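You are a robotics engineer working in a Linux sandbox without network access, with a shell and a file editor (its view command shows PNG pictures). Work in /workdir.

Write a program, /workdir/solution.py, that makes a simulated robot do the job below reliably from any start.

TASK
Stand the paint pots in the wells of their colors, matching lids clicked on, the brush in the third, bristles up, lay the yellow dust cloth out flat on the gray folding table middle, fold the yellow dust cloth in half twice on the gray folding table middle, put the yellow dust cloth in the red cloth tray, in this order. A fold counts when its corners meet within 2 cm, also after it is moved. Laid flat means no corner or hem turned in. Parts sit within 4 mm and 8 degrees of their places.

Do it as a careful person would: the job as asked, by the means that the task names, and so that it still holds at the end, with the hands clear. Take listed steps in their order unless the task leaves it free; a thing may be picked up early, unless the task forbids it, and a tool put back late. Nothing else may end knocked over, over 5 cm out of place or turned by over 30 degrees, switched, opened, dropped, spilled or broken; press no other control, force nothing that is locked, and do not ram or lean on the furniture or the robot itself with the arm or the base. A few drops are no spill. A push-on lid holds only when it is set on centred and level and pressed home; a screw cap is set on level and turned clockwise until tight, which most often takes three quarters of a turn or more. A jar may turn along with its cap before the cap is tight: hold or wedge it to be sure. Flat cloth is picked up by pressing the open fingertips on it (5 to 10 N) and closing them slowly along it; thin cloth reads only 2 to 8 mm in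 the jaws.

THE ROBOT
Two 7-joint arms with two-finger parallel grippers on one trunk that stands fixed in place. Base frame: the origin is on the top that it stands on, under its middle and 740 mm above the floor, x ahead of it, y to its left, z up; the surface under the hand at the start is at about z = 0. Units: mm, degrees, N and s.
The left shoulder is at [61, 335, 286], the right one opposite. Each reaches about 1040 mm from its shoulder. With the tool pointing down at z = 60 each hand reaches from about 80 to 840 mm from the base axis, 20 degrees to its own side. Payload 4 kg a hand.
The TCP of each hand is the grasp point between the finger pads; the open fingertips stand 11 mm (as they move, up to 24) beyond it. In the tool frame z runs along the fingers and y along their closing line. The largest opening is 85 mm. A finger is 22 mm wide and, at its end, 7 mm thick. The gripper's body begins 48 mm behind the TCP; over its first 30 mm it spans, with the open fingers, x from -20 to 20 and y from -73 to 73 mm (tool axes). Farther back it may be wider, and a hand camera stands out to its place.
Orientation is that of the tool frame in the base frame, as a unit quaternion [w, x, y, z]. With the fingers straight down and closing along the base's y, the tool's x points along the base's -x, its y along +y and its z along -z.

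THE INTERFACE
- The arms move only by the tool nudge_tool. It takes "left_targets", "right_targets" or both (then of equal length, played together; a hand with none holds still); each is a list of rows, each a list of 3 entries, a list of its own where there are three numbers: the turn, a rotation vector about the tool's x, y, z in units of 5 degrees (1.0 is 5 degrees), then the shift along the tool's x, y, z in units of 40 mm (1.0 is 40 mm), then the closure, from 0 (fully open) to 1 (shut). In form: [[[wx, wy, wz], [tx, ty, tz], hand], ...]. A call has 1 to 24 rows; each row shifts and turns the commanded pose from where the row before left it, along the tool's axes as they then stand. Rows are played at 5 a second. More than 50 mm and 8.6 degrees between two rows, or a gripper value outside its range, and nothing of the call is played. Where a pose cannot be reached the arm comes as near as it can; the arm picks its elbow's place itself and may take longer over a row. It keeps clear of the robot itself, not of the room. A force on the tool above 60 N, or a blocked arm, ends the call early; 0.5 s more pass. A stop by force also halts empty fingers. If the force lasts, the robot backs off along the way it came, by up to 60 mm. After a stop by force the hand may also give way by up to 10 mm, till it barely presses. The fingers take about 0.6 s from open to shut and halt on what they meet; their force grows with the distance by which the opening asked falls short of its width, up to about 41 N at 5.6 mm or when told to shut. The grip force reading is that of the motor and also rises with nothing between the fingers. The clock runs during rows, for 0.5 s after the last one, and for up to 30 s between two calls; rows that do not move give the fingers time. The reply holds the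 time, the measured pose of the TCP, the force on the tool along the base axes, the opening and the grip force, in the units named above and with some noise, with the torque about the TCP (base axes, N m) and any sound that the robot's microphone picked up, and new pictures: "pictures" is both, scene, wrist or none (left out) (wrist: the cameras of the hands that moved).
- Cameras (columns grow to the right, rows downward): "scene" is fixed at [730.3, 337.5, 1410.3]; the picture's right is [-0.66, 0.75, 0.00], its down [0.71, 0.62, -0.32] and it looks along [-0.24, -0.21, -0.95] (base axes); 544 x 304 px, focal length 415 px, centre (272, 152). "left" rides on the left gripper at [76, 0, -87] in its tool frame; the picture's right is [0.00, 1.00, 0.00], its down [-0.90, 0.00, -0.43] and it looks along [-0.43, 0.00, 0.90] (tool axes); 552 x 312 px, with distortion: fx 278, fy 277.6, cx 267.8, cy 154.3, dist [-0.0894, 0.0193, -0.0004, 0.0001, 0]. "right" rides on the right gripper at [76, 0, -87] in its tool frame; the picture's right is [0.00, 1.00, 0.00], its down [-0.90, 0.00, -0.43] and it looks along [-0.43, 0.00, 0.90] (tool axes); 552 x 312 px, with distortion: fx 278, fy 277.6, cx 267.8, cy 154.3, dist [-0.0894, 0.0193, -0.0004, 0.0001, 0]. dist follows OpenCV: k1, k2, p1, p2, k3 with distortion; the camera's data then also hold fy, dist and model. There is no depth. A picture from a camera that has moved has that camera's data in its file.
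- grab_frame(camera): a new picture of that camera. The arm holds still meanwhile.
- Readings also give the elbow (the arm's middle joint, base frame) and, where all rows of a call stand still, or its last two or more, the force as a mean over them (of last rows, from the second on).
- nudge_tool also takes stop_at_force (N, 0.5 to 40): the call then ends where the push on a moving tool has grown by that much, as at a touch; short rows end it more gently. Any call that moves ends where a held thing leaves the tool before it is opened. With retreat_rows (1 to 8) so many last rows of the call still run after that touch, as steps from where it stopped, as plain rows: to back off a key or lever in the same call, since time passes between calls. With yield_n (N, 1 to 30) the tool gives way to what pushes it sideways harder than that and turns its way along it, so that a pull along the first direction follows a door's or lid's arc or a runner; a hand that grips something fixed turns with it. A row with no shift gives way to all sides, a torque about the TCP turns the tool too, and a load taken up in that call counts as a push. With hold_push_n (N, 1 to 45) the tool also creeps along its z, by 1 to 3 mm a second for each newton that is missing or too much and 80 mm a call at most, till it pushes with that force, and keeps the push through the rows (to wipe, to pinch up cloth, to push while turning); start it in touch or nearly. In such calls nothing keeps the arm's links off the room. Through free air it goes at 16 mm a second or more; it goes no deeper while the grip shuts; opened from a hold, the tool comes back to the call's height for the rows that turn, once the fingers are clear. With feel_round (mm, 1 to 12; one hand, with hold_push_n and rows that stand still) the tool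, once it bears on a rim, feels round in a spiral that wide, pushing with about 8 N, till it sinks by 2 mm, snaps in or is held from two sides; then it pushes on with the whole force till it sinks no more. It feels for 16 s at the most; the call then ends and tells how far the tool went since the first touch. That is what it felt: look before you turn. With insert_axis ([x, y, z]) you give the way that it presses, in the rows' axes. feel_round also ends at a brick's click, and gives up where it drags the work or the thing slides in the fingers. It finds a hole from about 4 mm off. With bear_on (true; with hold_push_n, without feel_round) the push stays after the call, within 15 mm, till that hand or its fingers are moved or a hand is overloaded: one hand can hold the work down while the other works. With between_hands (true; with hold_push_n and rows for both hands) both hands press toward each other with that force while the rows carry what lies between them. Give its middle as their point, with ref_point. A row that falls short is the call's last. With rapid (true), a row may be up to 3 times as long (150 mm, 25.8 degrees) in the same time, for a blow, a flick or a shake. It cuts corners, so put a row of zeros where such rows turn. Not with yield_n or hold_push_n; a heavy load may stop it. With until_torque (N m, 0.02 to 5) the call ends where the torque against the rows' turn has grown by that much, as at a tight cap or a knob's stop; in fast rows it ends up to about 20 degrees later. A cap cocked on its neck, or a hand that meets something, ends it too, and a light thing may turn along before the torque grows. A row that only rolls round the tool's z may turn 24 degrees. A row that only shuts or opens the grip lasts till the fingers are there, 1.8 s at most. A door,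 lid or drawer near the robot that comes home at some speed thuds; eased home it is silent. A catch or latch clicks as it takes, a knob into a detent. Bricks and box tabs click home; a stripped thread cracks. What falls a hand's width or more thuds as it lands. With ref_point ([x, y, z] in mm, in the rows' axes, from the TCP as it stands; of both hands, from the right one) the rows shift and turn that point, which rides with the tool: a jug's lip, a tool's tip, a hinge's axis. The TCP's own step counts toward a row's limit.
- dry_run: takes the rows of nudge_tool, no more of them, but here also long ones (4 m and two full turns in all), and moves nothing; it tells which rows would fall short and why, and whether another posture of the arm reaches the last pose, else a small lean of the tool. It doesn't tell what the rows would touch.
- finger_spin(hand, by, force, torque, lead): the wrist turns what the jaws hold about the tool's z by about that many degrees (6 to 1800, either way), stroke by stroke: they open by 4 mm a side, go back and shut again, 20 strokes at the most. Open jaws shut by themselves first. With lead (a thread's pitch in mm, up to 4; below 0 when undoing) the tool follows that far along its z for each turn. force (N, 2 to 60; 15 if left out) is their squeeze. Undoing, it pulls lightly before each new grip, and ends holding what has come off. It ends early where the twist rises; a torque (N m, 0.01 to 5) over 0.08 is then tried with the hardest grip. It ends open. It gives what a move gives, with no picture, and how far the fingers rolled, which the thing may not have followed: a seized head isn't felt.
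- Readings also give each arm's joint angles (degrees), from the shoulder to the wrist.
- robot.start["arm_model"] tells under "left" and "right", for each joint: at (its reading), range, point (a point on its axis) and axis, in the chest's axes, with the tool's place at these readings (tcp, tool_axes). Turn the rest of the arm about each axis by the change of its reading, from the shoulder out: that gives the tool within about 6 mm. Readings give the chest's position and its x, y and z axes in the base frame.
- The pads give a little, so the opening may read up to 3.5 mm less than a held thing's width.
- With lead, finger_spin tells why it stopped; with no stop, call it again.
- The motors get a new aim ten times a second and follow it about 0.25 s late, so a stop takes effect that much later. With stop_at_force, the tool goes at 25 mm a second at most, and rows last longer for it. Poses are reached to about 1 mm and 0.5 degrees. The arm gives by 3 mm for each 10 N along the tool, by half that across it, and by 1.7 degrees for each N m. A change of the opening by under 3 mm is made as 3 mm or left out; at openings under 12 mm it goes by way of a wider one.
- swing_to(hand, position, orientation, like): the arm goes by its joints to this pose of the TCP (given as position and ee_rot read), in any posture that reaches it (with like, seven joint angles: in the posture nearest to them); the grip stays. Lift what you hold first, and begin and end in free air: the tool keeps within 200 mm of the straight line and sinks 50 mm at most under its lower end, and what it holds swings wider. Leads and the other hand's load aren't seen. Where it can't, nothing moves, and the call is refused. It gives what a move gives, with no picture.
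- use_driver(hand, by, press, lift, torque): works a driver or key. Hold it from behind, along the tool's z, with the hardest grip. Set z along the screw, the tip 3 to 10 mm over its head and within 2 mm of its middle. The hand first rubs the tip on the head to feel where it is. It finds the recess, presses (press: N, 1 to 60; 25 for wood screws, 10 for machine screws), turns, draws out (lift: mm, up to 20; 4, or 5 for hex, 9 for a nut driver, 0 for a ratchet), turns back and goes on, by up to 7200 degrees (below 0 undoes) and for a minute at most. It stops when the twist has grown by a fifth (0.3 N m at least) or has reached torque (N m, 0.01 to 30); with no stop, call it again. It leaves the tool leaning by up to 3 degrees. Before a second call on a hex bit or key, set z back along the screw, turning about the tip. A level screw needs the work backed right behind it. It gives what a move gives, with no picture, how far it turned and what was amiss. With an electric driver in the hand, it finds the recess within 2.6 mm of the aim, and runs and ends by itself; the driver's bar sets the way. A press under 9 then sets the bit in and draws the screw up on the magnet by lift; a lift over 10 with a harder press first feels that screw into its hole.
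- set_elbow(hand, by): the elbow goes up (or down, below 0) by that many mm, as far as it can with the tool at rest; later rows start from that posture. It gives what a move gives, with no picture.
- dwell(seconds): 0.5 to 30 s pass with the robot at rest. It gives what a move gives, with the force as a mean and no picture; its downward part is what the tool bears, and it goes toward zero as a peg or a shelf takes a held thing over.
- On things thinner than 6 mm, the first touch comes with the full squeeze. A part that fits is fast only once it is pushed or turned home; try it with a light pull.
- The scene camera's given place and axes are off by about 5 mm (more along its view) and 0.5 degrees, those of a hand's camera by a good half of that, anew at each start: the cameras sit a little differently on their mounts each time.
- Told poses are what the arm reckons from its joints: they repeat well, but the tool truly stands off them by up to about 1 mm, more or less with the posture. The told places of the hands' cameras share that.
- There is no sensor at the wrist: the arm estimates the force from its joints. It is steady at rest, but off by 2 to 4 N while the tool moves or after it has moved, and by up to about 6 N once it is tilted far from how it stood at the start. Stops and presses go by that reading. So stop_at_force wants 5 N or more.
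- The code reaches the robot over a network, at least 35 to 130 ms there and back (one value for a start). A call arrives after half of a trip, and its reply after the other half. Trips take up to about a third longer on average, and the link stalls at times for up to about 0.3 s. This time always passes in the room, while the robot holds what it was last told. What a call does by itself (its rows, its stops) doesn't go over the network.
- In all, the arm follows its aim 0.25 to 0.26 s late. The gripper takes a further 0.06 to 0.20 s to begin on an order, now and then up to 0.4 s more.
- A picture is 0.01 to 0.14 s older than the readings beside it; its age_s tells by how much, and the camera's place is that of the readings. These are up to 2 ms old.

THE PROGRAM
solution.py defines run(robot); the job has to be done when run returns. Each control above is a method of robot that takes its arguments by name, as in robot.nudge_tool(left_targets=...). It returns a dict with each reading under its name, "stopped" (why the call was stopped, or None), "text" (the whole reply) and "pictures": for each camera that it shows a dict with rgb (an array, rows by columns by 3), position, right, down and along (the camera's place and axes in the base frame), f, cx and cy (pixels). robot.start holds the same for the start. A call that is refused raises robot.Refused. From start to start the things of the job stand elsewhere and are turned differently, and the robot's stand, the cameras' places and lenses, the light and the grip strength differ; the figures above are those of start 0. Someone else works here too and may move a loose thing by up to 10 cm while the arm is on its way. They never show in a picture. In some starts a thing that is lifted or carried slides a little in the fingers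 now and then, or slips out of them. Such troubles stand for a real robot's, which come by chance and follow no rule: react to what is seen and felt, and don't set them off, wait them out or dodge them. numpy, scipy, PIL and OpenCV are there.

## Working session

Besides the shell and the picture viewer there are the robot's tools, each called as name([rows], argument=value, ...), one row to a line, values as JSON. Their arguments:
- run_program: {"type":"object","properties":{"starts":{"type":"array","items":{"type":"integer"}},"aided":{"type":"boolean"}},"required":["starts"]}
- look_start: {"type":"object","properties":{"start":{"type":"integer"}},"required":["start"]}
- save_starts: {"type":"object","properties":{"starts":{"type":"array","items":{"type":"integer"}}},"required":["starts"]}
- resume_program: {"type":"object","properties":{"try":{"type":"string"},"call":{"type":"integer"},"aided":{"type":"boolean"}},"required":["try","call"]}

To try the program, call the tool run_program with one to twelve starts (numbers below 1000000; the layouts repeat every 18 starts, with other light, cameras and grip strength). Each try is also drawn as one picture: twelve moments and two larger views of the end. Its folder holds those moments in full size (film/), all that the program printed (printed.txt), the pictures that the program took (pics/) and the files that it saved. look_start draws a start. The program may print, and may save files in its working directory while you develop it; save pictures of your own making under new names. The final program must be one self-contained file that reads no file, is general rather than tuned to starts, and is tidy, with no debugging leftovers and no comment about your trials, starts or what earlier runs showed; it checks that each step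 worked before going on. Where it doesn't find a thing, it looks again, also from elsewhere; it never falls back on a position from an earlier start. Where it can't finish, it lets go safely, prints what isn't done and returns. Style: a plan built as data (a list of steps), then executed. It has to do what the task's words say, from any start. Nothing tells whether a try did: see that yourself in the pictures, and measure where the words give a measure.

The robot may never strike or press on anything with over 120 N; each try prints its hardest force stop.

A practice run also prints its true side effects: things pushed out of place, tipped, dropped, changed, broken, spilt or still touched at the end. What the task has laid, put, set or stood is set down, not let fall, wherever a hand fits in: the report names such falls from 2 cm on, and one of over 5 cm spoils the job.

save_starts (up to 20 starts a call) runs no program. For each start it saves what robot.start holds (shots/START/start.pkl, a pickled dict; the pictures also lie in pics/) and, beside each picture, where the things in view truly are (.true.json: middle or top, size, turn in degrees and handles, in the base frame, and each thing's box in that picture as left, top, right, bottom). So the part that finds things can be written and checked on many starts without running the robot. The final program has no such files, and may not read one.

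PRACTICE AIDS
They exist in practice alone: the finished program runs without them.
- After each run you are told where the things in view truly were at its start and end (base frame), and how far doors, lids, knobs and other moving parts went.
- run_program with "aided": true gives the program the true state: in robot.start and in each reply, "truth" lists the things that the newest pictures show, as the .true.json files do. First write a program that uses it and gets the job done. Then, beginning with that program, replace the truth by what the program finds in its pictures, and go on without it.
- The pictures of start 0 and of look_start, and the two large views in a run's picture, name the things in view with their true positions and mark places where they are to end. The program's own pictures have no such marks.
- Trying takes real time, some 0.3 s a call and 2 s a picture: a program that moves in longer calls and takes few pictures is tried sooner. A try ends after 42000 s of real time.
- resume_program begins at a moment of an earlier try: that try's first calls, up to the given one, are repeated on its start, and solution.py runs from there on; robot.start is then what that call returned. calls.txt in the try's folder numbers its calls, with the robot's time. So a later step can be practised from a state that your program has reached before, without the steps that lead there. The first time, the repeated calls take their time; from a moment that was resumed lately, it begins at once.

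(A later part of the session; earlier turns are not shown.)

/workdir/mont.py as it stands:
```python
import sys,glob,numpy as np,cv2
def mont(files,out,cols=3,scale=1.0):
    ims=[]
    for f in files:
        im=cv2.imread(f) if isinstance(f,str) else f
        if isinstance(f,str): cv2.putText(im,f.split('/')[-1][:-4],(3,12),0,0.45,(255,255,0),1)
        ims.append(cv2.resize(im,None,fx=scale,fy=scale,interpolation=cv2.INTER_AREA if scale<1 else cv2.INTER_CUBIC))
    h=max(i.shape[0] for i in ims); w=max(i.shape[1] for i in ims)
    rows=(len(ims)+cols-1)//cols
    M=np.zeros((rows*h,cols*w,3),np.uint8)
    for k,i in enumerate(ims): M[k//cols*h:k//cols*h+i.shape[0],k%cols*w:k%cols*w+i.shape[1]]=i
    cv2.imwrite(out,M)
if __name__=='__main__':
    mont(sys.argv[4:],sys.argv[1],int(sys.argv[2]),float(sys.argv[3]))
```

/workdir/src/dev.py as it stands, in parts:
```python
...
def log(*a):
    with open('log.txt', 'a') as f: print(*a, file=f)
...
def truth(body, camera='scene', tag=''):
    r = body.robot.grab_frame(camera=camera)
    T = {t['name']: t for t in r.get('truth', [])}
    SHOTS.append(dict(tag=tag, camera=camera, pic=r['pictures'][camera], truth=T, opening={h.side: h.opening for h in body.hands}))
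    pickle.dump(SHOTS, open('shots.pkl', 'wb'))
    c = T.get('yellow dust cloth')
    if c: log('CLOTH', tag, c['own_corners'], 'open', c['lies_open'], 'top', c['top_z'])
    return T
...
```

run_program(starts=[0,1,3,5,6,7,10,11,12,4,15,16], aided=true)

```text
start 0: the program ran to its end; ended at 34 s after 19 calls; force stops 0; side effects: none; picture: runs/005_start0/film.png
truly, at the start (base frame, mm): cream paint pot middle [584.0, 293.0, 25.0], turned 178.0 degrees; green paint pot middle [469.0, 229.0, 25.0], turned 10.0 degrees; stubby touch-up brush middle [456.0, 111.0, 46.0], turned -176.0 degrees; cream pot lid middle [551.0, 454.0, 7.0], turned -146.0 degrees; green pot lid middle [432.0, 329.0, 7.0], turned -97.0 degrees; yellow dust cloth middle [228.0, 26.0, 18.0], its own corners [[260.0, 78.0, 1.0], [122.0, 89.0, 7.0], [182.0, -81.0, 1.0], [369.0, -51.0, 1.0]], 33% lying open; gray folding table middle top [200.0, 100.0, 0.0], turned 180.0 degrees; red cloth tray inside top [512.0, -107.0, 4.0], turned -164.0 degrees; red cloth tray middle [512.0, -107.0, 15.0], turned -164.0 degrees; pot holder middle [600.0, 134.0, 11.0], turned 180.0 degrees
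truly, at the end (base frame, mm): cream paint pot middle [584.0, 293.0, 25.0], turned 178.0 degrees; green paint pot middle [469.0, 229.0, 25.0], turned 10.0 degrees; stubby touch-up brush middle [456.0, 111.0, 46.0], turned -176.0 degrees; cream pot lid middle [551.0, 454.0, 7.0], turned -146.0 degrees; green pot lid middle [432.0, 329.0, 7.0], turned -97.0 degrees; yellow dust cloth middle [228.0, 26.0, 18.0], its own corners [[260.0, 78.0, 1.0], [122.0, 89.0, 7.0], [182.0, -81.0, 1.0], [369.0, -51.0, 1.0]], 33% lying open; gray folding table middle top [200.0, 100.0, 0.0], turned 180.0 degrees; red cloth tray inside top [512.0, -107.0, 4.0], turned -164.0 degrees; pot holder middle [600.0, 134.0, 11.0], turned 180.0 degrees
[[260.0, 78.0, 1.0], [122.0, 89.0, 7.0], [182.0, -81.0, 1.0], [369.0, -51.0, 1.0]] 317.6010075550769

start 1: the program ran to its end; ended at 40 s after 19 calls; force stops 0; side effects: none; picture: runs/005_start1/film.png
truly, at the start (base frame, mm): cream paint pot middle [561.0, 241.0, 25.0], turned -164.0 degrees; green paint pot middle [575.0, 332.0, 25.0], turned 8.0 degrees; stubby touch-up brush middle [436.0, 114.0, 46.0], turned 163.0 degrees; cream pot lid middle [421.0, 229.0, 7.0], turned 91.0 degrees; green pot lid middle [471.0, 317.0, 7.0], turned 130.0 degrees; yellow dust cloth middle [276.0, 95.0, 21.0], its own corners [[304.0, 162.0, 1.0], [173.0, 184.0, 11.0], [199.0, -11.0, 3.0], [414.0, 54.0, 1.0]], 32% lying open; gray folding table middle top [200.0, 100.0, 0.0], turned -180.0 degrees; red cloth tray inside top [490.0, -77.0, 4.0], turned 152.0 degrees; red cloth tray middle [490.0, -77.0, 15.0], turned 152.0 degrees; pot holder middle [600.0, 134.0, 11.0], turned -180.0 degrees
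truly, at the end (base frame, mm): cream paint pot middle [561.0, 241.0, 25.0], turned -164.0 degrees; green paint pot middle [575.0, 332.0, 25.0], turned 8.0 degrees; stubby touch-up brush middle [436.0, 114.0, 46.0], turned 163.0 degrees; cream pot lid middle [421.0, 229.0, 7.0], turned 91.0 degrees; green pot lid middle [471.0, 317.0, 7.0], turned 130.0 degrees; yellow dust cloth middle [210.0, 50.0, 2.0], its own corners [[41.0, 182.0, 1.0], [82.0, -84.0, 1.0], [363.0, -83.0, 1.0], [362.0, 187.0, 1.0]], 95% lying open; gray folding table middle top [200.0, 100.0, 0.0], turned -180.0 degrees; red cloth tray inside top [502.0, -81.0, 4.0], turned 155.0 degrees; pot holder middle [600.0, 134.0, 11.0], turned -180.0 degrees
[[41.0, 182.0, 1.0], [82.0, -84.0, 1.0], [363.0, -83.0, 1.0], [362.0, 187.0, 1.0]] 265.30318505438265

start 3: the program ran to its end; ended at 56 s after 19 calls; force stops 0; side effects: none; picture: runs/005_start3/film.png
truly, at the start (base frame, mm): cream paint pot middle [507.0, 161.0, 25.0], turned -177.0 degrees; green paint pot middle [485.0, 370.0, 25.0], turned 168.0 degrees; stubby touch-up brush middle [471.0, 43.0, 46.0], turned 165.0 degrees; cream pot lid middle [535.0, 293.0, 7.0], turned 157.0 degrees; green pot lid middle [651.0, 368.0, 7.0], turned 125.0 degrees; yellow dust cloth middle [299.0, -15.0, 22.0], its own corners [[340.0, 35.0, 1.0], [207.0, 53.0, 1.0], [223.0, -98.0, 2.0], [419.0, -72.0, 36.0]], 32% lying open; gray folding table middle top [250.0, 50.0, 0.0], turned 180.0 degrees; red cloth tray inside top [528.0, -96.0, 4.0], turned 177.0 degrees; red cloth tray middle [528.0, -96.0, 15.0], turned 177.0 degrees; pot holder middle [650.0, 84.0, 11.0], turned 180.0 degrees
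truly, at the end (base frame, mm): cream paint pot middle [507.0, 161.0, 25.0], turned -177.0 degrees; green paint pot middle [485.0, 370.0, 25.0], turned 168.0 degrees; stubby touch-up brush middle [471.0, 43.0, 46.0], turned 165.0 degrees; cream pot lid middle [535.0, 293.0, 7.0], turned 157.0 degrees; green pot lid middle [651.0, 368.0, 7.0], turned 125.0 degrees; yellow dust cloth middle [216.0, -3.0, 2.0], its own corners [[49.0, 133.0, 1.0], [74.0, -123.0, 1.0], [370.0, -140.0, 1.0], [385.0, 128.0, 2.0]], 96% lying open; gray folding table middle top [250.0, 50.0, 0.0], turned 180.0 degrees; red cloth tray inside top [503.0, -97.0, 4.0], turned 170.0 degrees
[[49.0, 133.0, 1.0], [74.0, -123.0, 1.0], [370.0, -140.0, 1.0], [385.0, 128.0, 2.0]] 281.7085905683389

start 5: the program ran to its end; ended at 35 s after 19 calls; force stops 0; side effects: none; picture: runs/005_start5/film.png
truly, at the start (base frame, mm): cream paint pot middle [645.0, 364.0, 25.0], turned 3.0 degrees; green paint pot middle [636.0, 174.0, 25.0], turned -71.0 degrees; stubby touch-up brush middle [504.0, 130.0, 46.0], turned -176.0 degrees; cream pot lid middle [628.0, 258.0, 7.0], turned -178.0 degrees; green pot lid middle [415.0, 322.0, 7.0], turned 129.0 degrees; yellow dust cloth middle [239.0, -48.0, 25.0], its own corners [[271.0, 24.0, 1.0], [135.0, -8.0, 1.0], [191.0, -119.0, 2.0], [361.0, -88.0, 1.0]], 26% lying open; gray folding table middle top [250.0, 50.0, 0.0], turned 180.0 degrees; red cloth tray inside top [621.0, -118.0, 4.0], turned -156.0 degrees; red cloth tray middle [621.0, -118.0, 15.0], turned -156.0 degrees; pot holder middle [650.0, 84.0, 11.0], turned 180.0 degrees
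truly, at the end (base frame, mm): cream paint pot middle [645.0, 364.0, 25.0], turned 3.0 degrees; green paint pot middle [636.0, 174.0, 25.0], turned -71.0 degrees; stubby touch-up brush middle [504.0, 130.0, 46.0], turned -176.0 degrees; cream pot lid middle [628.0, 258.0, 7.0], turned -178.0 degrees; green pot lid middle [415.0, 322.0, 7.0], turned 129.0 degrees; yellow dust cloth middle [239.0, -48.0, 25.0], its own corners [[271.0, 24.0, 1.0], [135.0, -8.0, 1.0], [191.0, -119.0, 2.0], [361.0, -87.0, 1.0]], 26% lying open; gray folding table middle top [250.0, 50.0, 0.0], turned 180.0 degrees; red cloth tray inside top [621.0, -118.0, 4.0], turned -156.0 degrees
[[271.0, 24.0, 1.0], [135.0, -8.0, 1.0], [191.0, -119.0, 2.0], [361.0, -87.0, 1.0]] 320.4000624219664

start 6: the program ran to its end; ended at 40 s after 19 calls; force stops 0; side effects: none; picture: runs/005_start6/film.png
truly, at the start (base frame, mm): cream paint pot middle [600.0, 293.0, 25.0], turned -132.0 degrees; green paint pot middle [470.0, 296.0, 25.0], turned -156.0 degrees; stubby touch-up brush middle [472.0, 199.0, 46.0], turned 178.0 degrees; cream pot lid middle [378.0, 454.0, 7.0], turned -75.0 degrees; green pot lid middle [579.0, 429.0, 7.0], turned 68.0 degrees; yellow dust cloth middle [236.0, 91.0, 21.0], its own corners [[252.0, 144.0, 1.0], [121.0, 141.0, 23.0], [195.0, -2.0, 9.0], [375.0, 55.0, 3.0]], 28% lying open; red cloth tray inside top [567.0, -36.0, 4.0], turned 168.0 degrees; red cloth tray middle [567.0, -36.0, 15.0], turned 168.0 degrees; pot holder middle [600.0, 184.0, 11.0], turned 180.0 degrees
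truly, at the end (base frame, mm): green paint pot middle [470.0, 296.0, 25.0], turned -156.0 degrees; stubby touch-up brush middle [472.0, 199.0, 46.0], turned 178.0 degrees; cream pot lid middle [378.0, 454.0, 7.0], turned -75.0 degrees; green pot lid middle [579.0, 429.0, 7.0], turned 68.0 degrees; yellow dust cloth middle [219.0, 89.0, 2.0], its own corners [[52.0, 221.0, 1.0], [66.0, -51.0, 1.0], [348.0, -39.0, 1.0], [360.0, 225.0, 1.0]], 92% lying open; gray folding table middle top [200.0, 150.0, 0.0], turned 180.0 degrees; red cloth tray inside top [567.0, -36.0, 4.0], turned 168.0 degrees; pot holder middle [600.0, 184.0, 11.0], turned 180.0 degrees
[[52.0, 221.0, 1.0], [66.0, -51.0, 1.0], [348.0, -39.0, 1.0], [360.0, 225.0, 1.0]] 250.5124747392832

start 7: the program ran to its end; ended at 44 s after 19 calls; force stops 0; side effects: none; picture: runs/005_start7/film.png
truly, at the start (base frame, mm): cream paint pot middle [652.0, 415.0, 25.0], turned 2.0 degrees; green paint pot middle [452.0, 270.0, 25.0], turned -179.0 degrees; stubby touch-up brush middle [436.0, 136.0, 46.0], turned 163.0 degrees; cream pot lid middle [413.0, 355.0, 7.0], turned 25.0 degrees; green pot lid middle [469.0, 432.0, 7.0], turned -2.0 degrees; yellow dust cloth middle [262.0, 143.0, 20.0], its own corners [[302.0, 202.0, 1.0], [159.0, 209.0, 1.0], [229.0, 52.0, 12.0], [378.0, 88.0, 1.0]], 29% lying open; gray folding table middle top [200.0, 150.0, 0.0], turned 180.0 degrees; red cloth tray inside top [565.0, -28.0, 4.0], turned -157.0 degrees; red cloth tray middle [565.0, -28.0, 15.0], turned -157.0 degrees; pot holder middle [600.0, 184.0, 11.0], turned 180.0 degrees
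truly, at the end (base frame, mm): cream paint pot middle [652.0, 415.0, 25.0], turned 2.0 degrees; green paint pot middle [452.0, 270.0, 25.0], turned -179.0 degrees; stubby touch-up brush middle [436.0, 136.0, 46.0], turned 163.0 degrees; cream pot lid middle [413.0, 355.0, 7.0], turned 25.0 degrees; green pot lid middle [469.0, 432.0, 7.0], turned -2.0 degrees; yellow dust cloth middle [239.0, -53.0, 12.0], its own corners [[146.0, -27.0, 10.0], [105.0, -83.0, 1.0], [358.0, -30.0, 1.0], [220.0, -42.0, 15.0]], 37% lying open; gray folding table middle top [200.0, 150.0, 0.0], turned 180.0 degrees; red cloth tray inside top [565.0, -28.0, 4.0], turned -157.0 degrees; pot holder middle [600.0, 184.0, 11.0], turned 180.0 degrees
[[146.0, -27.0, 10.0], [105.0, -83.0, 1.0], [358.0, -30.0, 1.0], [220.0, -42.0, 15.0]] 320.0009999984375

start 10: the program ran to its end; ended at 36 s after 19 calls; force stops 0; side effects: none; picture: runs/005_start10/film.png
truly, at the start (base frame, mm): cream paint pot middle [742.0, 256.0, 25.0], turned 121.0 degrees; green paint pot middle [640.0, 369.0, 25.0], turned 179.0 degrees; stubby touch-up brush middle [531.0, 38.0, 46.0], turned 158.0 degrees; cream pot lid middle [381.0, 368.0, 7.0], turned -70.0 degrees; green pot lid middle [498.0, 163.0, 7.0], turned -157.0 degrees; yellow dust cloth middle [259.0, 56.0, 22.0], its own corners [[262.0, 132.0, 1.0], [138.0, 107.0, 14.0], [199.0, -33.0, 1.0], [410.0, 22.0, 1.0]], 32% lying open; gray folding table middle top [250.0, 100.0, 0.0], turned -180.0 degrees; red cloth tray inside top [580.0, -134.0, 4.0], turned -176.0 degrees; red cloth tray middle [580.0, -134.0, 15.0], turned -176.0 degrees; pot holder middle [650.0, 134.0, 11.0], turned -180.0 degrees
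truly, at the end (base frame, mm): cream paint pot middle [742.0, 256.0, 25.0], turned 121.0 degrees; green paint pot middle [640.0, 369.0, 25.0], turned 179.0 degrees; stubby touch-up brush middle [531.0, 38.0, 46.0], turned 158.0 degrees; cream pot lid middle [381.0, 368.0, 7.0], turned -70.0 degrees; green pot lid middle [498.0, 163.0, 7.0], turned -157.0 degrees; yellow dust cloth middle [216.0, 44.0, 4.0], its own corners [[42.0, 143.0, 1.0], [92.0, -88.0, 1.0], [371.0, -82.0, 1.0], [351.0, 182.0, 2.0]], 90% lying open; gray folding table middle top [250.0, 100.0, 0.0], turned -180.0 degrees; red cloth tray inside top [580.0, -134.0, 4.0], turned -176.0 degrees; pot holder middle [650.0, 134.0, 11.0], turned -180.0 degrees
[[42.0, 143.0, 1.0], [92.0, -88.0, 1.0], [371.0, -82.0, 1.0], [351.0, 182.0, 2.0]] 253.7056956396525

start 11: the program ran to its end; ended at 43 s after 20 calls; force stops 0; side effects: none; picture: runs/005_start11/film.png
truly, at the start (base frame, mm): cream paint pot middle [648.0, 468.0, 25.0], turned 75.0 degrees; green paint pot middle [521.0, 474.0, 25.0], turned -144.0 degrees; stubby touch-up brush middle [526.0, 271.0, 46.0], turned -156.0 degrees; cream pot lid middle [650.0, 353.0, 7.0], turned -156.0 degrees; green pot lid middle [435.0, 459.0, 7.0], turned -165.0 degrees; yellow dust cloth middle [290.0, 200.0, 21.0], its own corners [[340.0, 246.0, 1.0], [241.0, 299.0, 1.0], [182.0, 134.0, 1.0], [395.0, 114.0, 1.0]], 33% lying open; gray folding table middle top [250.0, 150.0, 0.0], turned 180.0 degrees; red cloth tray inside top [530.0, -6.0, 4.0], turned 164.0 degrees; red cloth tray middle [530.0, -6.0, 15.0], turned 164.0 degrees; pot holder middle [650.0, 184.0, 11.0], turned 180.0 degrees
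truly, at the end (base frame, mm): cream paint pot middle [648.0, 468.0, 25.0], turned 75.0 degrees; green paint pot middle [521.0, 474.0, 25.0], turned -144.0 degrees; stubby touch-up brush middle [526.0, 271.0, 46.0], turned -156.0 degrees; cream pot lid middle [650.0, 353.0, 7.0], turned -156.0 degrees; green pot lid middle [435.0, 459.0, 7.0], turned -165.0 degrees; yellow dust cloth middle [176.0, -11.0, 12.0], its own corners [[203.0, -45.0, 1.0], [73.0, -49.0, 3.0], [350.0, -22.0, 10.0], [135.0, -55.0, 11.0]], 27% lying open; gray folding table middle top [250.0, 150.0, 0.0], turned 180.0 degrees; red cloth tray inside top [530.0, -6.0, 4.0], turned 164.0 degrees; pot holder middle [650.0, 184.0, 11.0], turned 180.0 degrees
[[203.0, -45.0, 1.0], [73.0, -49.0, 3.0], [350.0, -22.0, 10.0], [135.0, -55.0, 11.0]] 263.0032129081316

start 12: the program ran to its end; ended at 38 s after 19 calls; force stops 0; side effects: none; picture: runs/005_start12/film.png
truly, at the start (base frame, mm): cream paint pot middle [630.0, 234.0, 25.0], turned -31.0 degrees; green paint pot middle [548.0, 400.0, 25.0], turned 113.0 degrees; stubby touch-up brush middle [502.0, 121.0, 46.0], turned -142.0 degrees; cream pot lid middle [675.0, 363.0, 7.0], turned 12.0 degrees; green pot lid middle [458.0, 334.0, 7.0], turned 153.0 degrees; yellow dust cloth middle [278.0, 47.0, 18.0], its own corners [[327.0, 94.0, 1.0], [197.0, 115.0, 1.0], [180.0, -45.0, 2.0], [403.0, -5.0, 1.0]], 34% lying open; gray folding table middle top [250.0, 100.0, 0.0], turned -180.0 degrees; red cloth tray inside top [587.0, -51.0, 4.0], turned -162.0 degrees; red cloth tray middle [587.0, -51.0, 15.0], turned -162.0 degrees; pot holder middle [650.0, 134.0, 11.0], turned -180.0 degrees
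truly, at the end (base frame, mm): cream paint pot middle [630.0, 234.0, 25.0], turned -31.0 degrees; green paint pot middle [548.0, 400.0, 25.0], turned 113.0 degrees; stubby touch-up brush middle [502.0, 121.0, 46.0], turned -142.0 degrees; cream pot lid middle [675.0, 363.0, 7.0], turned 12.0 degrees; green pot lid middle [458.0, 334.0, 7.0], turned 153.0 degrees; yellow dust cloth middle [213.0, 50.0, 3.0], its own corners [[45.0, 183.0, 1.0], [80.0, -80.0, 1.0], [365.0, -86.0, 1.0], [366.0, 186.0, 1.0]], 92% lying open; gray folding table middle top [250.0, 100.0, 0.0], turned -180.0 degrees; red cloth tray inside top [587.0, -51.0, 4.0], turned -162.0 degrees; pot holder middle [650.0, 134.0, 11.0], turned -180.0 degrees
[[45.0, 183.0, 1.0], [80.0, -80.0, 1.0], [365.0, -86.0, 1.0], [366.0, 186.0, 1.0]] 266.4006756748188

start 4: the program ran to its end; ended at 44 s after 20 calls; force stops 0; side effects: none; picture: runs/005_start4/film.png
truly, at the start (base frame, mm): cream paint pot middle [623.0, 383.0, 25.0], turned 22.0 degrees; green paint pot middle [291.0, 362.0, 25.0], turned -105.0 degrees; stubby touch-up brush middle [427.0, 136.0, 46.0], turned 159.0 degrees; cream pot lid middle [462.0, 297.0, 7.0], turned -90.0 degrees; green pot lid middle [458.0, 447.0, 7.0], turned 153.0 degrees; yellow dust cloth middle [247.0, 175.0, 22.0], its own corners [[306.0, 220.0, 1.0], [190.0, 243.0, 1.0], [138.0, 98.0, 2.0], [353.0, 108.0, 1.0]], 31% lying open; gray folding table middle top [200.0, 150.0, 0.0], turned 180.0 degrees; red cloth tray inside top [605.0, 20.0, 4.0], turned 180.0 degrees; red cloth tray middle [605.0, 20.0, 15.0], turned 180.0 degrees; pot holder middle [600.0, 184.0, 11.0], turned 180.0 degrees
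truly, at the end (base frame, mm): cream paint pot middle [623.0, 383.0, 25.0], turned 22.0 degrees; green paint pot middle [291.0, 362.0, 25.0], turned -105.0 degrees; stubby touch-up brush middle [427.0, 136.0, 46.0], turned 159.0 degrees; cream pot lid middle [462.0, 297.0, 7.0], turned -90.0 degrees; green pot lid middle [458.0, 447.0, 7.0], turned 153.0 degrees; yellow dust cloth middle [229.0, 121.0, 4.0], its own corners [[86.0, 277.0, 1.0], [110.0, 23.0, 1.0], [366.0, -28.0, 1.0], [374.0, 236.0, 1.0]], 88% lying open; gray folding table middle top [200.0, 150.0, 0.0], turned 180.0 degrees; red cloth tray inside top [605.0, 20.0, 4.0], turned 180.0 degrees; pot holder middle [600.0, 184.0, 11.0], turned 180.0 degrees
[[86.0, 277.0, 1.0], [110.0, 23.0, 1.0], [366.0, -28.0, 1.0], [374.0, 236.0, 1.0]] 256.8141935329899

start 15: the program ran to its end; ended at 36 s after 19 calls; force stops 0; side effects: none; picture: runs/005_start15/film.png
truly, at the start (base frame, mm): cream paint pot middle [265.0, 386.0, 25.0], turned -178.0 degrees; green paint pot middle [432.0, 110.0, 25.0], turned 92.0 degrees; stubby touch-up brush middle [453.0, 203.0, 46.0], turned -151.0 degrees; cream pot lid middle [550.0, 287.0, 7.0], turned 173.0 degrees; green pot lid middle [470.0, 501.0, 7.0], turned -127.0 degrees; yellow dust cloth middle [174.0, 125.0, 24.0], its own corners [[189.0, 202.0, 1.0], [76.0, 198.0, 15.0], [125.0, 39.0, 14.0], [312.0, 70.0, 1.0]], 29% lying open; gray folding table middle top [200.0, 150.0, 0.0], turned 180.0 degrees; red cloth tray inside top [489.0, -58.0, 4.0], turned -167.0 degrees; red cloth tray middle [489.0, -58.0, 15.0], turned -167.0 degrees; pot holder middle [600.0, 184.0, 11.0], turned 180.0 degrees
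truly, at the end (base frame, mm): cream paint pot middle [265.0, 386.0, 25.0], turned -178.0 degrees; green paint pot middle [432.0, 110.0, 25.0], turned 92.0 degrees; stubby touch-up brush middle [453.0, 203.0, 46.0], turned -151.0 degrees; cream pot lid middle [550.0, 287.0, 7.0], turned 173.0 degrees; green pot lid middle [470.0, 501.0, 7.0], turned -127.0 degrees; yellow dust cloth middle [209.0, 103.0, 3.0], its own corners [[98.0, 237.0, 1.0], [72.0, -28.0, 1.0], [341.0, -25.0, 1.0], [368.0, 237.0, 5.0]], 84% lying open; gray folding table middle top [200.0, 150.0, 0.0], turned 180.0 degrees; red cloth tray inside top [489.0, -58.0, 4.0], turned -167.0 degrees; pot holder middle [600.0, 184.0, 11.0], turned 180.0 degrees
[[98.0, 237.0, 1.0], [72.0, -28.0, 1.0], [341.0, -25.0, 1.0], [368.0, 237.0, 5.0]] 250.3003196162562

start 16: the program ran to its end; ended at 51 s after 19 calls; force stops 0; side effects: none; picture: runs/005_start16/film.png
truly, at the start (base frame, mm): cream paint pot middle [508.0, 444.0, 25.0], turned -137.0 degrees; green paint pot middle [653.0, 360.0, 25.0], turned -140.0 degrees; stubby touch-up brush middle [448.0, 133.0, 46.0], turned -179.0 degrees; cream pot lid middle [628.0, 248.0, 7.0], turned -55.0 degrees; green pot lid middle [432.0, 301.0, 7.0], turned -27.0 degrees; yellow dust cloth middle [199.0, 114.0, 21.0], its own corners [[241.0, 183.0, 1.0], [92.0, 144.0, 1.0], [144.0, 35.0, 2.0], [263.0, 131.0, 10.0]], 30% lying open; gray folding table middle top [200.0, 100.0, 0.0], turned 180.0 degrees; red cloth tray inside top [479.0, -101.0, 4.0], turned 164.0 degrees; red cloth tray middle [479.0, -101.0, 15.0], turned 164.0 degrees; pot holder middle [600.0, 134.0, 11.0], turned 180.0 degrees
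truly, at the end (base frame, mm): cream paint pot middle [508.0, 444.0, 25.0], turned -137.0 degrees; green paint pot middle [653.0, 360.0, 25.0], turned -140.0 degrees; stubby touch-up brush middle [448.0, 133.0, 46.0], turned -179.0 degrees; cream pot lid middle [628.0, 248.0, 7.0], turned -55.0 degrees; green pot lid middle [432.0, 301.0, 7.0], turned -27.0 degrees; yellow dust cloth middle [267.0, 200.0, 12.0], its own corners [[154.0, 218.0, 1.0], [102.0, 213.0, 3.0], [228.0, 165.0, 1.0], [334.0, 222.0, 4.0]], 38% lying open; gray folding table middle top [200.0, 100.0, 0.0], turned 180.0 degrees; red cloth tray inside top [492.0, -104.0, 4.0], turned 166.0 degrees; pot holder middle [600.0, 134.0, 11.0], turned 180.0 degrees
[[154.0, 218.0, 1.0], [102.0, 213.0, 3.0], [228.0, 165.0, 1.0], [334.0, 222.0, 4.0]] 322.7002479081787
```

```bash
cd /workdir; for d in runs/005*; do echo $d $(stat -c %y $d/solution.py | cut -c12-19) $(stat -c %y $d/log.txt | cut -c12-19); grep -h "SPAN\|CLOTH flat" $d/log.txt; done
```

```text
runs/005_start0 20:49:58 20:52:08
SPAN 317.6010075550769
CLOTH flat [[260.0, 78.0, 1.0], [122.0, 89.0, 7.0], [182.0, -81.0, 1.0], [369.0, -51.0, 1.0]] open 0.33 top 61.0
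runs/005_start1 20:49:17 20:54:09
SPAN 265.30318505438265
CLOTH flat [[41.0, 182.0, 1.0], [82.0, -84.0, 1.0], [363.0, -83.0, 1.0], [362.0, 187.0, 1.0]] open 0.95 top 17.0
runs/005_start10 20:50:03 20:54:30
SPAN 253.7056956396525
CLOTH flat [[42.0, 143.0, 1.0], [92.0, -88.0, 1.0], [371.0, -82.0, 1.0], [351.0, 182.0, 2.0]] open 0.9 top 24.0
runs/005_start11 20:50:04 20:54:57
SPAN 263.0032129081316
CLOTH flat [[203.0, -45.0, 1.0], [73.0, -49.0, 3.0], [350.0, -22.0, 10.0], [135.0, -55.0, 11.0]] open 0.27 top 35.0
runs/005_start12 20:49:13 20:54:02
SPAN 266.4006756748188
CLOTH flat [[45.0, 183.0, 1.0], [80.0, -80.0, 1.0], [365.0, -86.0, 1.0], [366.0, 186.0, 1.0]] open 0.92 top 30.0
runs/005_start15 20:49:12 20:53:56
SPAN 250.3003196162562
CLOTH flat [[98.0, 237.0, 1.0], [72.0, -28.0, 1.0], [341.0, -25.0, 1.0], [368.0, 237.0, 5.0]] open 0.84 top 27.0
runs/005_start16 20:49:12 20:57:41
SPAN 322.7002479081787
CLOTH flat [[154.0, 218.0, 1.0], [102.0, 213.0, 3.0], [228.0, 165.0, 1.0], [334.0, 222.0, 4.0]] open 0.38 top 43.0
runs/005_start3 20:49:12 20:56:32
SPAN 281.7085905683389
CLOTH flat [[49.0, 133.0, 1.0], [74.0, -123.0, 1.0], [370.0, -140.0, 1.0], [385.0, 128.0, 2.0]] open 0.96 top 18.0
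runs/005_start4 20:50:03 20:55:23
SPAN 256.8141935329899
CLOTH flat [[86.0, 277.0, 1.0], [110.0, 23.0, 1.0], [366.0, -28.0, 1.0], [374.0, 236.0, 1.0]] open 0.88 top 32.0
runs/005_start5 20:50:05 20:52:22
SPAN 320.4000624219664
CLOTH flat [[271.0, 24.0, 1.0], [135.0, -8.0, 1.0], [191.0, -119.0, 2.0], [361.0, -87.0, 1.0]] open 0.26 top 73.0
runs/005_start6 20:49:16 20:54:23
SPAN 250.5124747392832
CLOTH flat [[52.0, 221.0, 1.0], [66.0, -51.0, 1.0], [348.0, -39.0, 1.0], [360.0, 225.0, 1.0]] open 0.92 top 25.0
runs/005_start7 20:50:08 20:56:23
SPAN 320.0009999984375
CLOTH flat [[146.0, -27.0, 10.0], [105.0, -83.0, 1.0], [358.0, -30.0, 1.0], [220.0, -42.0, 15.0]] open 0.37 top 43.0
```

```bash
cd /workdir; cat > show.py <<'E'
import sys,glob,pickle,numpy as np,cv2
from mont import mont
def project(pic,P):
    R=np.array([pic['right'],pic['down'],pic['along']]); c=(np.asarray(P,float)-pic['position'])@R.T
    x=c[...,:2]/c[...,2:]
    if 'dist' in pic:
        k=pic['dist']; r2=(x**2).sum(-1,keepdims=True); x=x*(1+k[0]*r2+k[1]*r2**2)
    return x*[pic['f'],pic.get('fy',pic['f'])]+[pic['cx'],pic['cy']]
def cloth_view(sh,label,half=220,res=1.25,centre=None):
    c=sh['truth'].get('yellow dust cloth')
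    if centre is None: centre=c['centre'] if c else (220,60)
    g=np.arange(-half,half,res); X,Y=np.meshgrid(centre[0]-g,centre[1]-g,indexing='ij')
    uv=project(sh['pic'],np.dstack([X,Y,0*X])).astype('f4')
    im=cv2.remap(sh['pic']['rgb'][...,::-1].copy(),uv[...,0],uv[...,1],cv2.INTER_CUBIC)
    im=np.clip(im*1.4,0,255).astype('u1')
    if c:
        o=sh['pic']['position']
        for k,p in enumerate(c['own_corners']):
            p=np.array(p); p=o+(p-o)*o[2]/(o[2]-p[2])
            q=(int((centre[1]-p[1]+half)/res),int((centre[0]-p[0]+half)/res)); cv2.circle(im,q,2,(255,0,0),-1); cv2.putText(im,str(k),(q[0]+4,q[1]),0,.4,(255,255,255),1)
        label+=f" {c['lies_open']} top{c['top_z']:.0f}"
    cv2.putText(im,label,(3,12),0,.45,(255,255,0),1)
    return im
if __name__=='__main__':
    run,tags,half,res,cols=sys.argv[1],sys.argv[2].split(','),float(sys.argv[3]),float(sys.argv[4]),int(sys.argv[5])
    only=sys.argv[6:] 
    ims=[]
    for d in sorted(glob.glob(f'runs/{run}_start*'),key=lambda s:int(s.split('start')[1].split('_')[0])):
        if only and d.split('start')[1] not in only: continue
        for sh in pickle.load(open(d+'/shots.pkl','rb')):
            if sh['tag'] in tags and sh['camera']!='scene': ims.append(cloth_view(sh,d.split('start')[1]+' '+sh['tag'],half,res))
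    mont(ims,'v/a.png',cols)
E
python3 show.py 005 top 180 0.9 4; cp v/a.png v/b.png; python3 show.py 005 flat 200 1.1 4 1 3 4 6 10 12 15 7; cut -c1-230 runs/005_start0/log.txt | sed -n 10,28p
```

```text
CLOTH top [[260.0, 78.0, 1.0], [122.0, 89.0, 7.0], [182.0, -81.0, 1.0], [369.0, -51.0, 1.0]] open 0.33 top 61.0
[11.3] rows 12 real 11.3  
     l [ 429.8  150.8  250.1 -119.     0.1    0.2] err [-0.2  0.8  0.1 -0.3  0.1  0.2] F [ 0.5  0.6 -0.3] w 85.2 q [157 -32 108  99  32  73  63]
     r [ 200.4 -120.   249.8  -23.1   -0.1    0.1] err [ 0.4  0.  -0.2  0.2 -0.1  0.1] F [ 0.4 -0.3  1. ] w 85.2 q [ 33  -3 -21 121  -2  62 -77]
[13.0] rows 11 real 6.6  
     l [ 380.5   32.9  179.5 -118.8    0.1   -0.2] err [ 29.1  74.3 153.2  -0.2   0.1  -0.2] F [ 0.8  0.7 -0.1] w 55.2 q [176 -54  94 101  55  80  26]
     r [192.9 -81.6 173.3 -23.3   0.    0.1] err [  3.  -19.  147.   -0.1   0.    0.1] F [-0.2 -0.5  0.3] w 55.2 q [ 39   9 -25 126   5  46 -91]
[14.6] rows 4 real 5.3 {'hold_push_n': 7} 
     l [ 381.4   33.4  169.6 -118.4    0.2   -0.6] err [ 0.9  0.5 -9.9  0.4  0.1 -0.4] F [0.1 1.3 0.6] w 40.0 q [175 -54  95 102  56  78  26]
     r [193.1 -81.6 164.7 -23.3   0.    0.1] err [ 0.2  0.  -8.6  0.   0.   0. ] F [-0.4 -0.5  0.5] w 40.4 q [ 40  10 -25 127   6  44 -92]
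[16.4] rows 4 real 6.4 {'hold_push_n': 7} 
     l [ 382.9   33.8  164.9 -118.7    0.2   -0.6] err [ 1.5  0.4 -4.7 -0.3 -0.  -0. ] F [-1.   0.6  0.9] w 0.0 q [175 -55  95 103  57  78  26]
     r [193.3 -81.5 161.5 -23.3   0.    0.1] err [ 0.2  0.1 -3.2  0.   0.   0. ] F [-0.3 -0.4  1.3] w 0.0 q [ 40  11 -25 127   6  43 -92]
yaws [-118.63892254465367, -23.263185502642983] [-44.99999999999994, 45.0]
[20.6] rows 14 real 18.0  
     l [229.  129.2 382.3 -45.   -0.1   0.1] err [-1.  -2.3  2.3 -0.  -0.1  0.1] F [ 0.5  0.3 -0.5] w 0.0 q [130 -20  56 100  17  92 -31]
     r [229.5 -31.7 381.7  44.9  -0.1   0.2] err [-0.5 -0.2  1.7 -0.1 -0.1  0.2] F [-0.1  0.3  0.6] w 0.0 q [ 36   5 -27  88   2  87 -18]
[21.4] rows 1 real 3.1  
     l [229.6 163.8 382.5 -45.    0.   -0. ] err [-0.4 -1.2  2.5 -0.   0.  -0. ] F [ 0.3 -0.8 -0.5] w 0.0 q [126 -26  49 103  19  94 -33]
```

View /workdir/v/b.png

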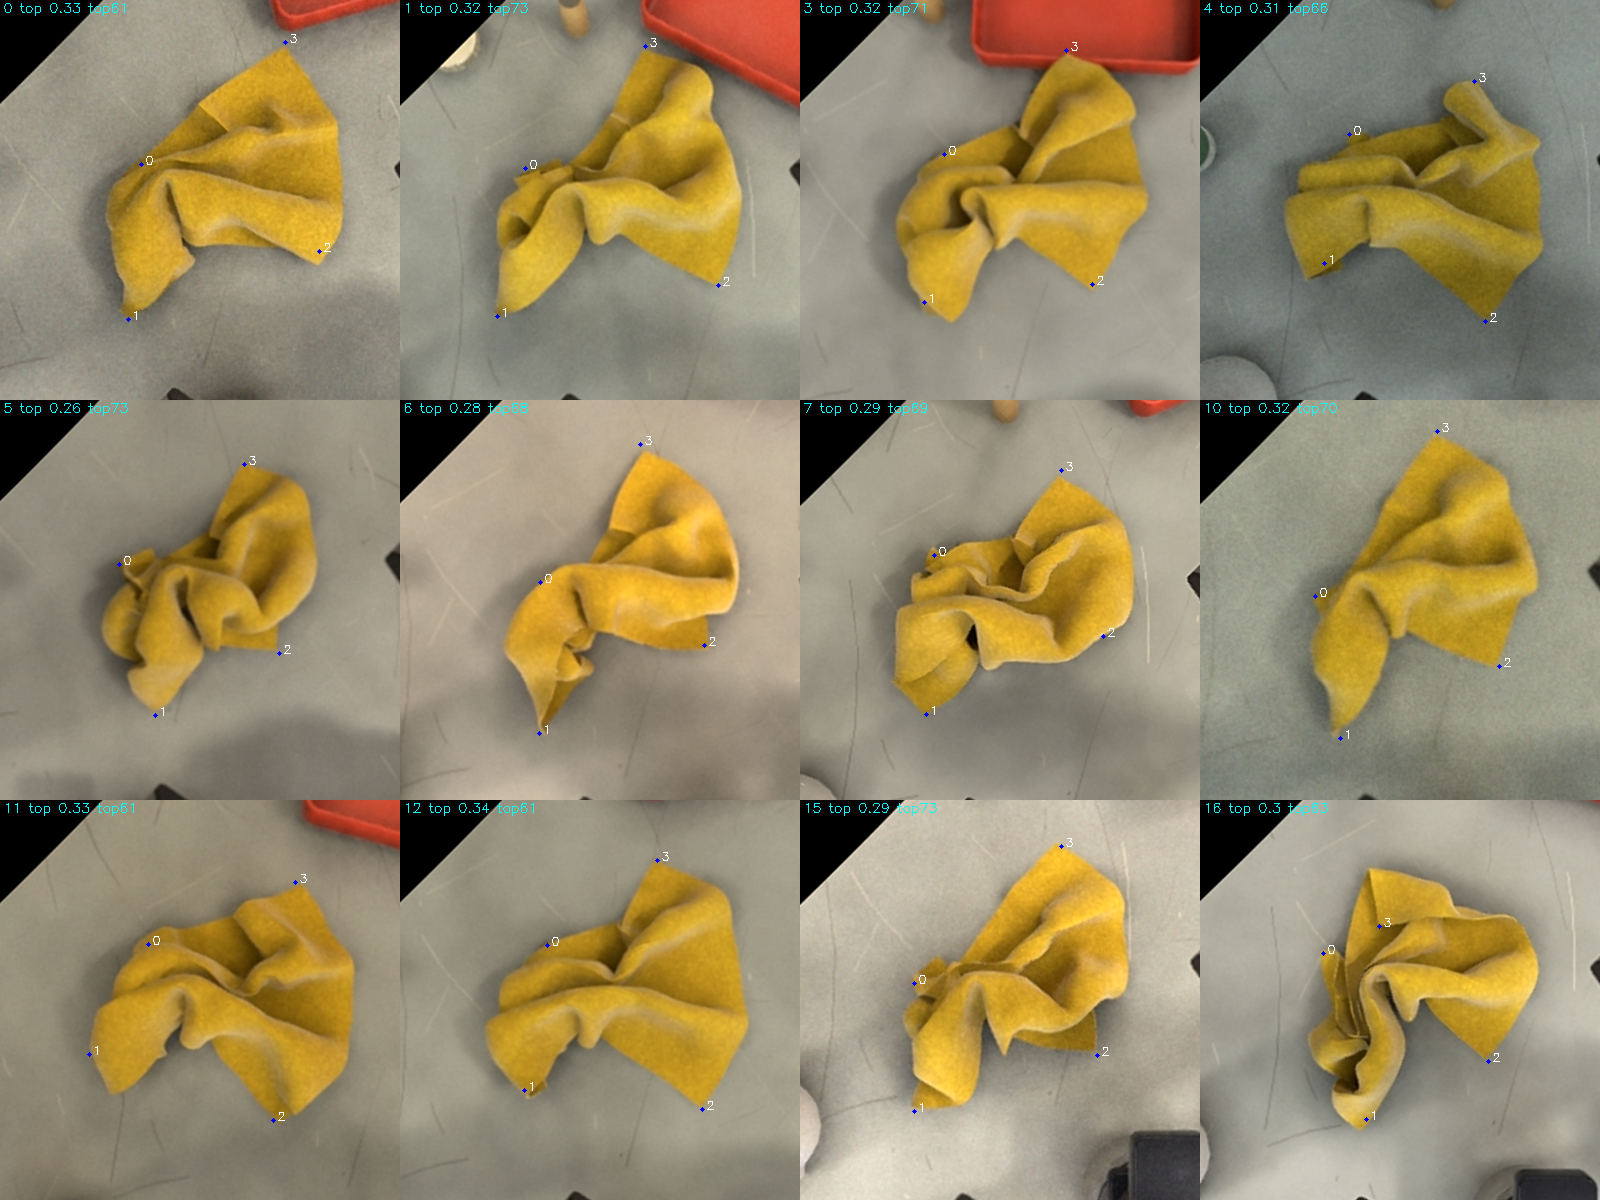

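View /workdir/v/a.png

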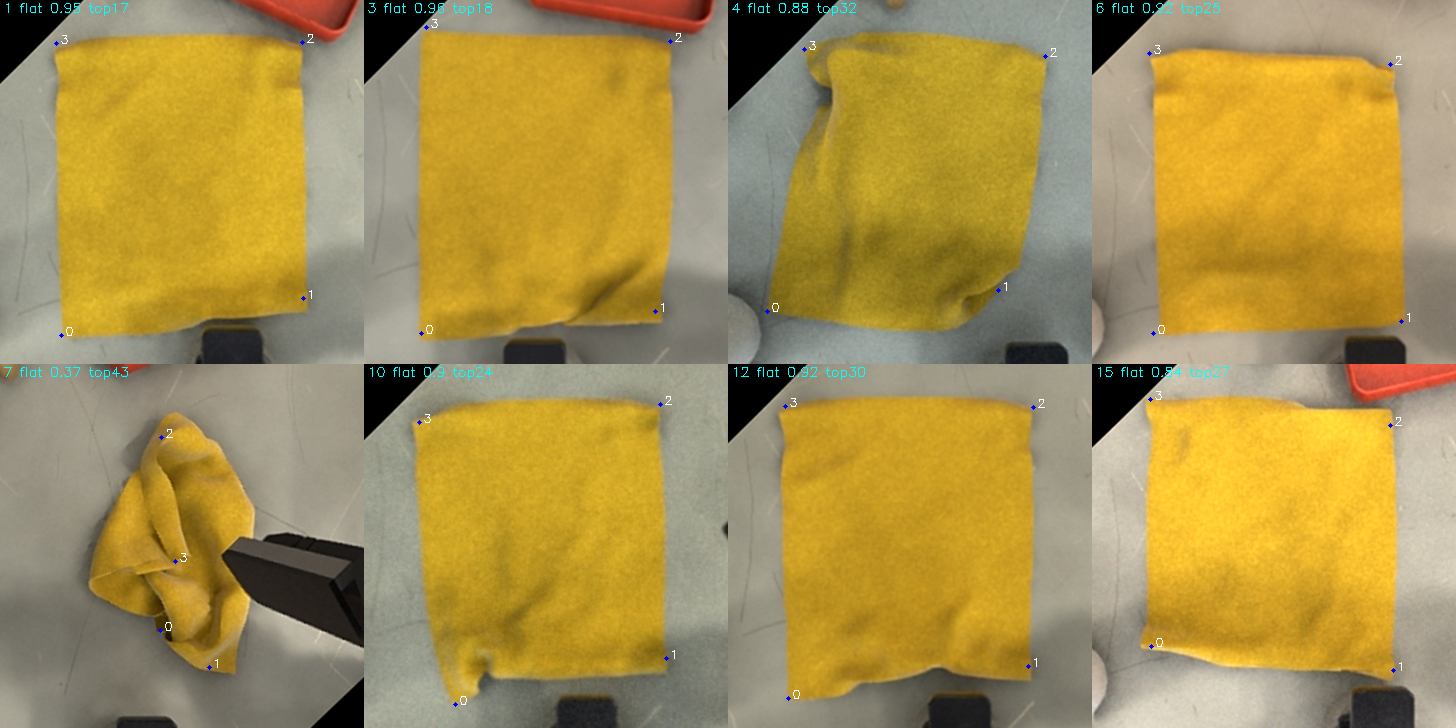

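```bash
cd /workdir
cat > /tmp/a.py <<'E'
import sys; sys.path.insert(0,'/workdir')
import pickle,json,numpy as np,cv2
from show import project
from mont import mont
ims=[]
def draw(pic,rgb):
    im=cv2.resize(rgb[...,::-1].copy(),None,fx=2,fy=2,interpolation=cv2.INTER_CUBIC); im=np.clip(im*1.5,0,255).astype('u1')
    def line(P,c):
        uv=(project(pic,np.array(P,float))*2+.5).astype(int); cv2.polylines(im,[uv],False,c,1)
    a=np.linspace(0,6.283,30)
    for z in (0,45): line([[0+45*np.cos(t),45*np.sin(t),z] for t in a],(0,255,0))
    line([[67,28,70],[67,-28,70],[-100,-28,70],[-100,28,70],[67,28,70]],(0,0,255))
    line([[0,0,70],[-200,0,700]],(255,255,0))
    for s in (1,-1): line([[60+48*np.cos(t),s*330+48*np.sin(t),0] for t in a],(0,255,0))
    return im
p='runs/004_start0/pics/016_left'; pic={k:np.array(v) if isinstance(v,list) else v for k,v in json.load(open(p+'.json')).items()}
ims.append(draw(pic,cv2.imread(p+'.png')[...,::-1])[:,:550])
p='runs/004_start0/pics/017_right'; pic={k:np.array(v) if isinstance(v,list) else v for k,v in json.load(open(p+'.json')).items()}
ims.append(draw(pic,cv2.imread(p+'.png')[...,::-1])[:,:550])
pic=pickle.load(open('shots/6/start.pkl','rb'))['pictures']['scene']; ims.append(draw(pic,pic['rgb'])[:,538:])
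mont(ims,'v/a.png',3)
E
python3 /tmp/a.py
```

```text
(no output)
```

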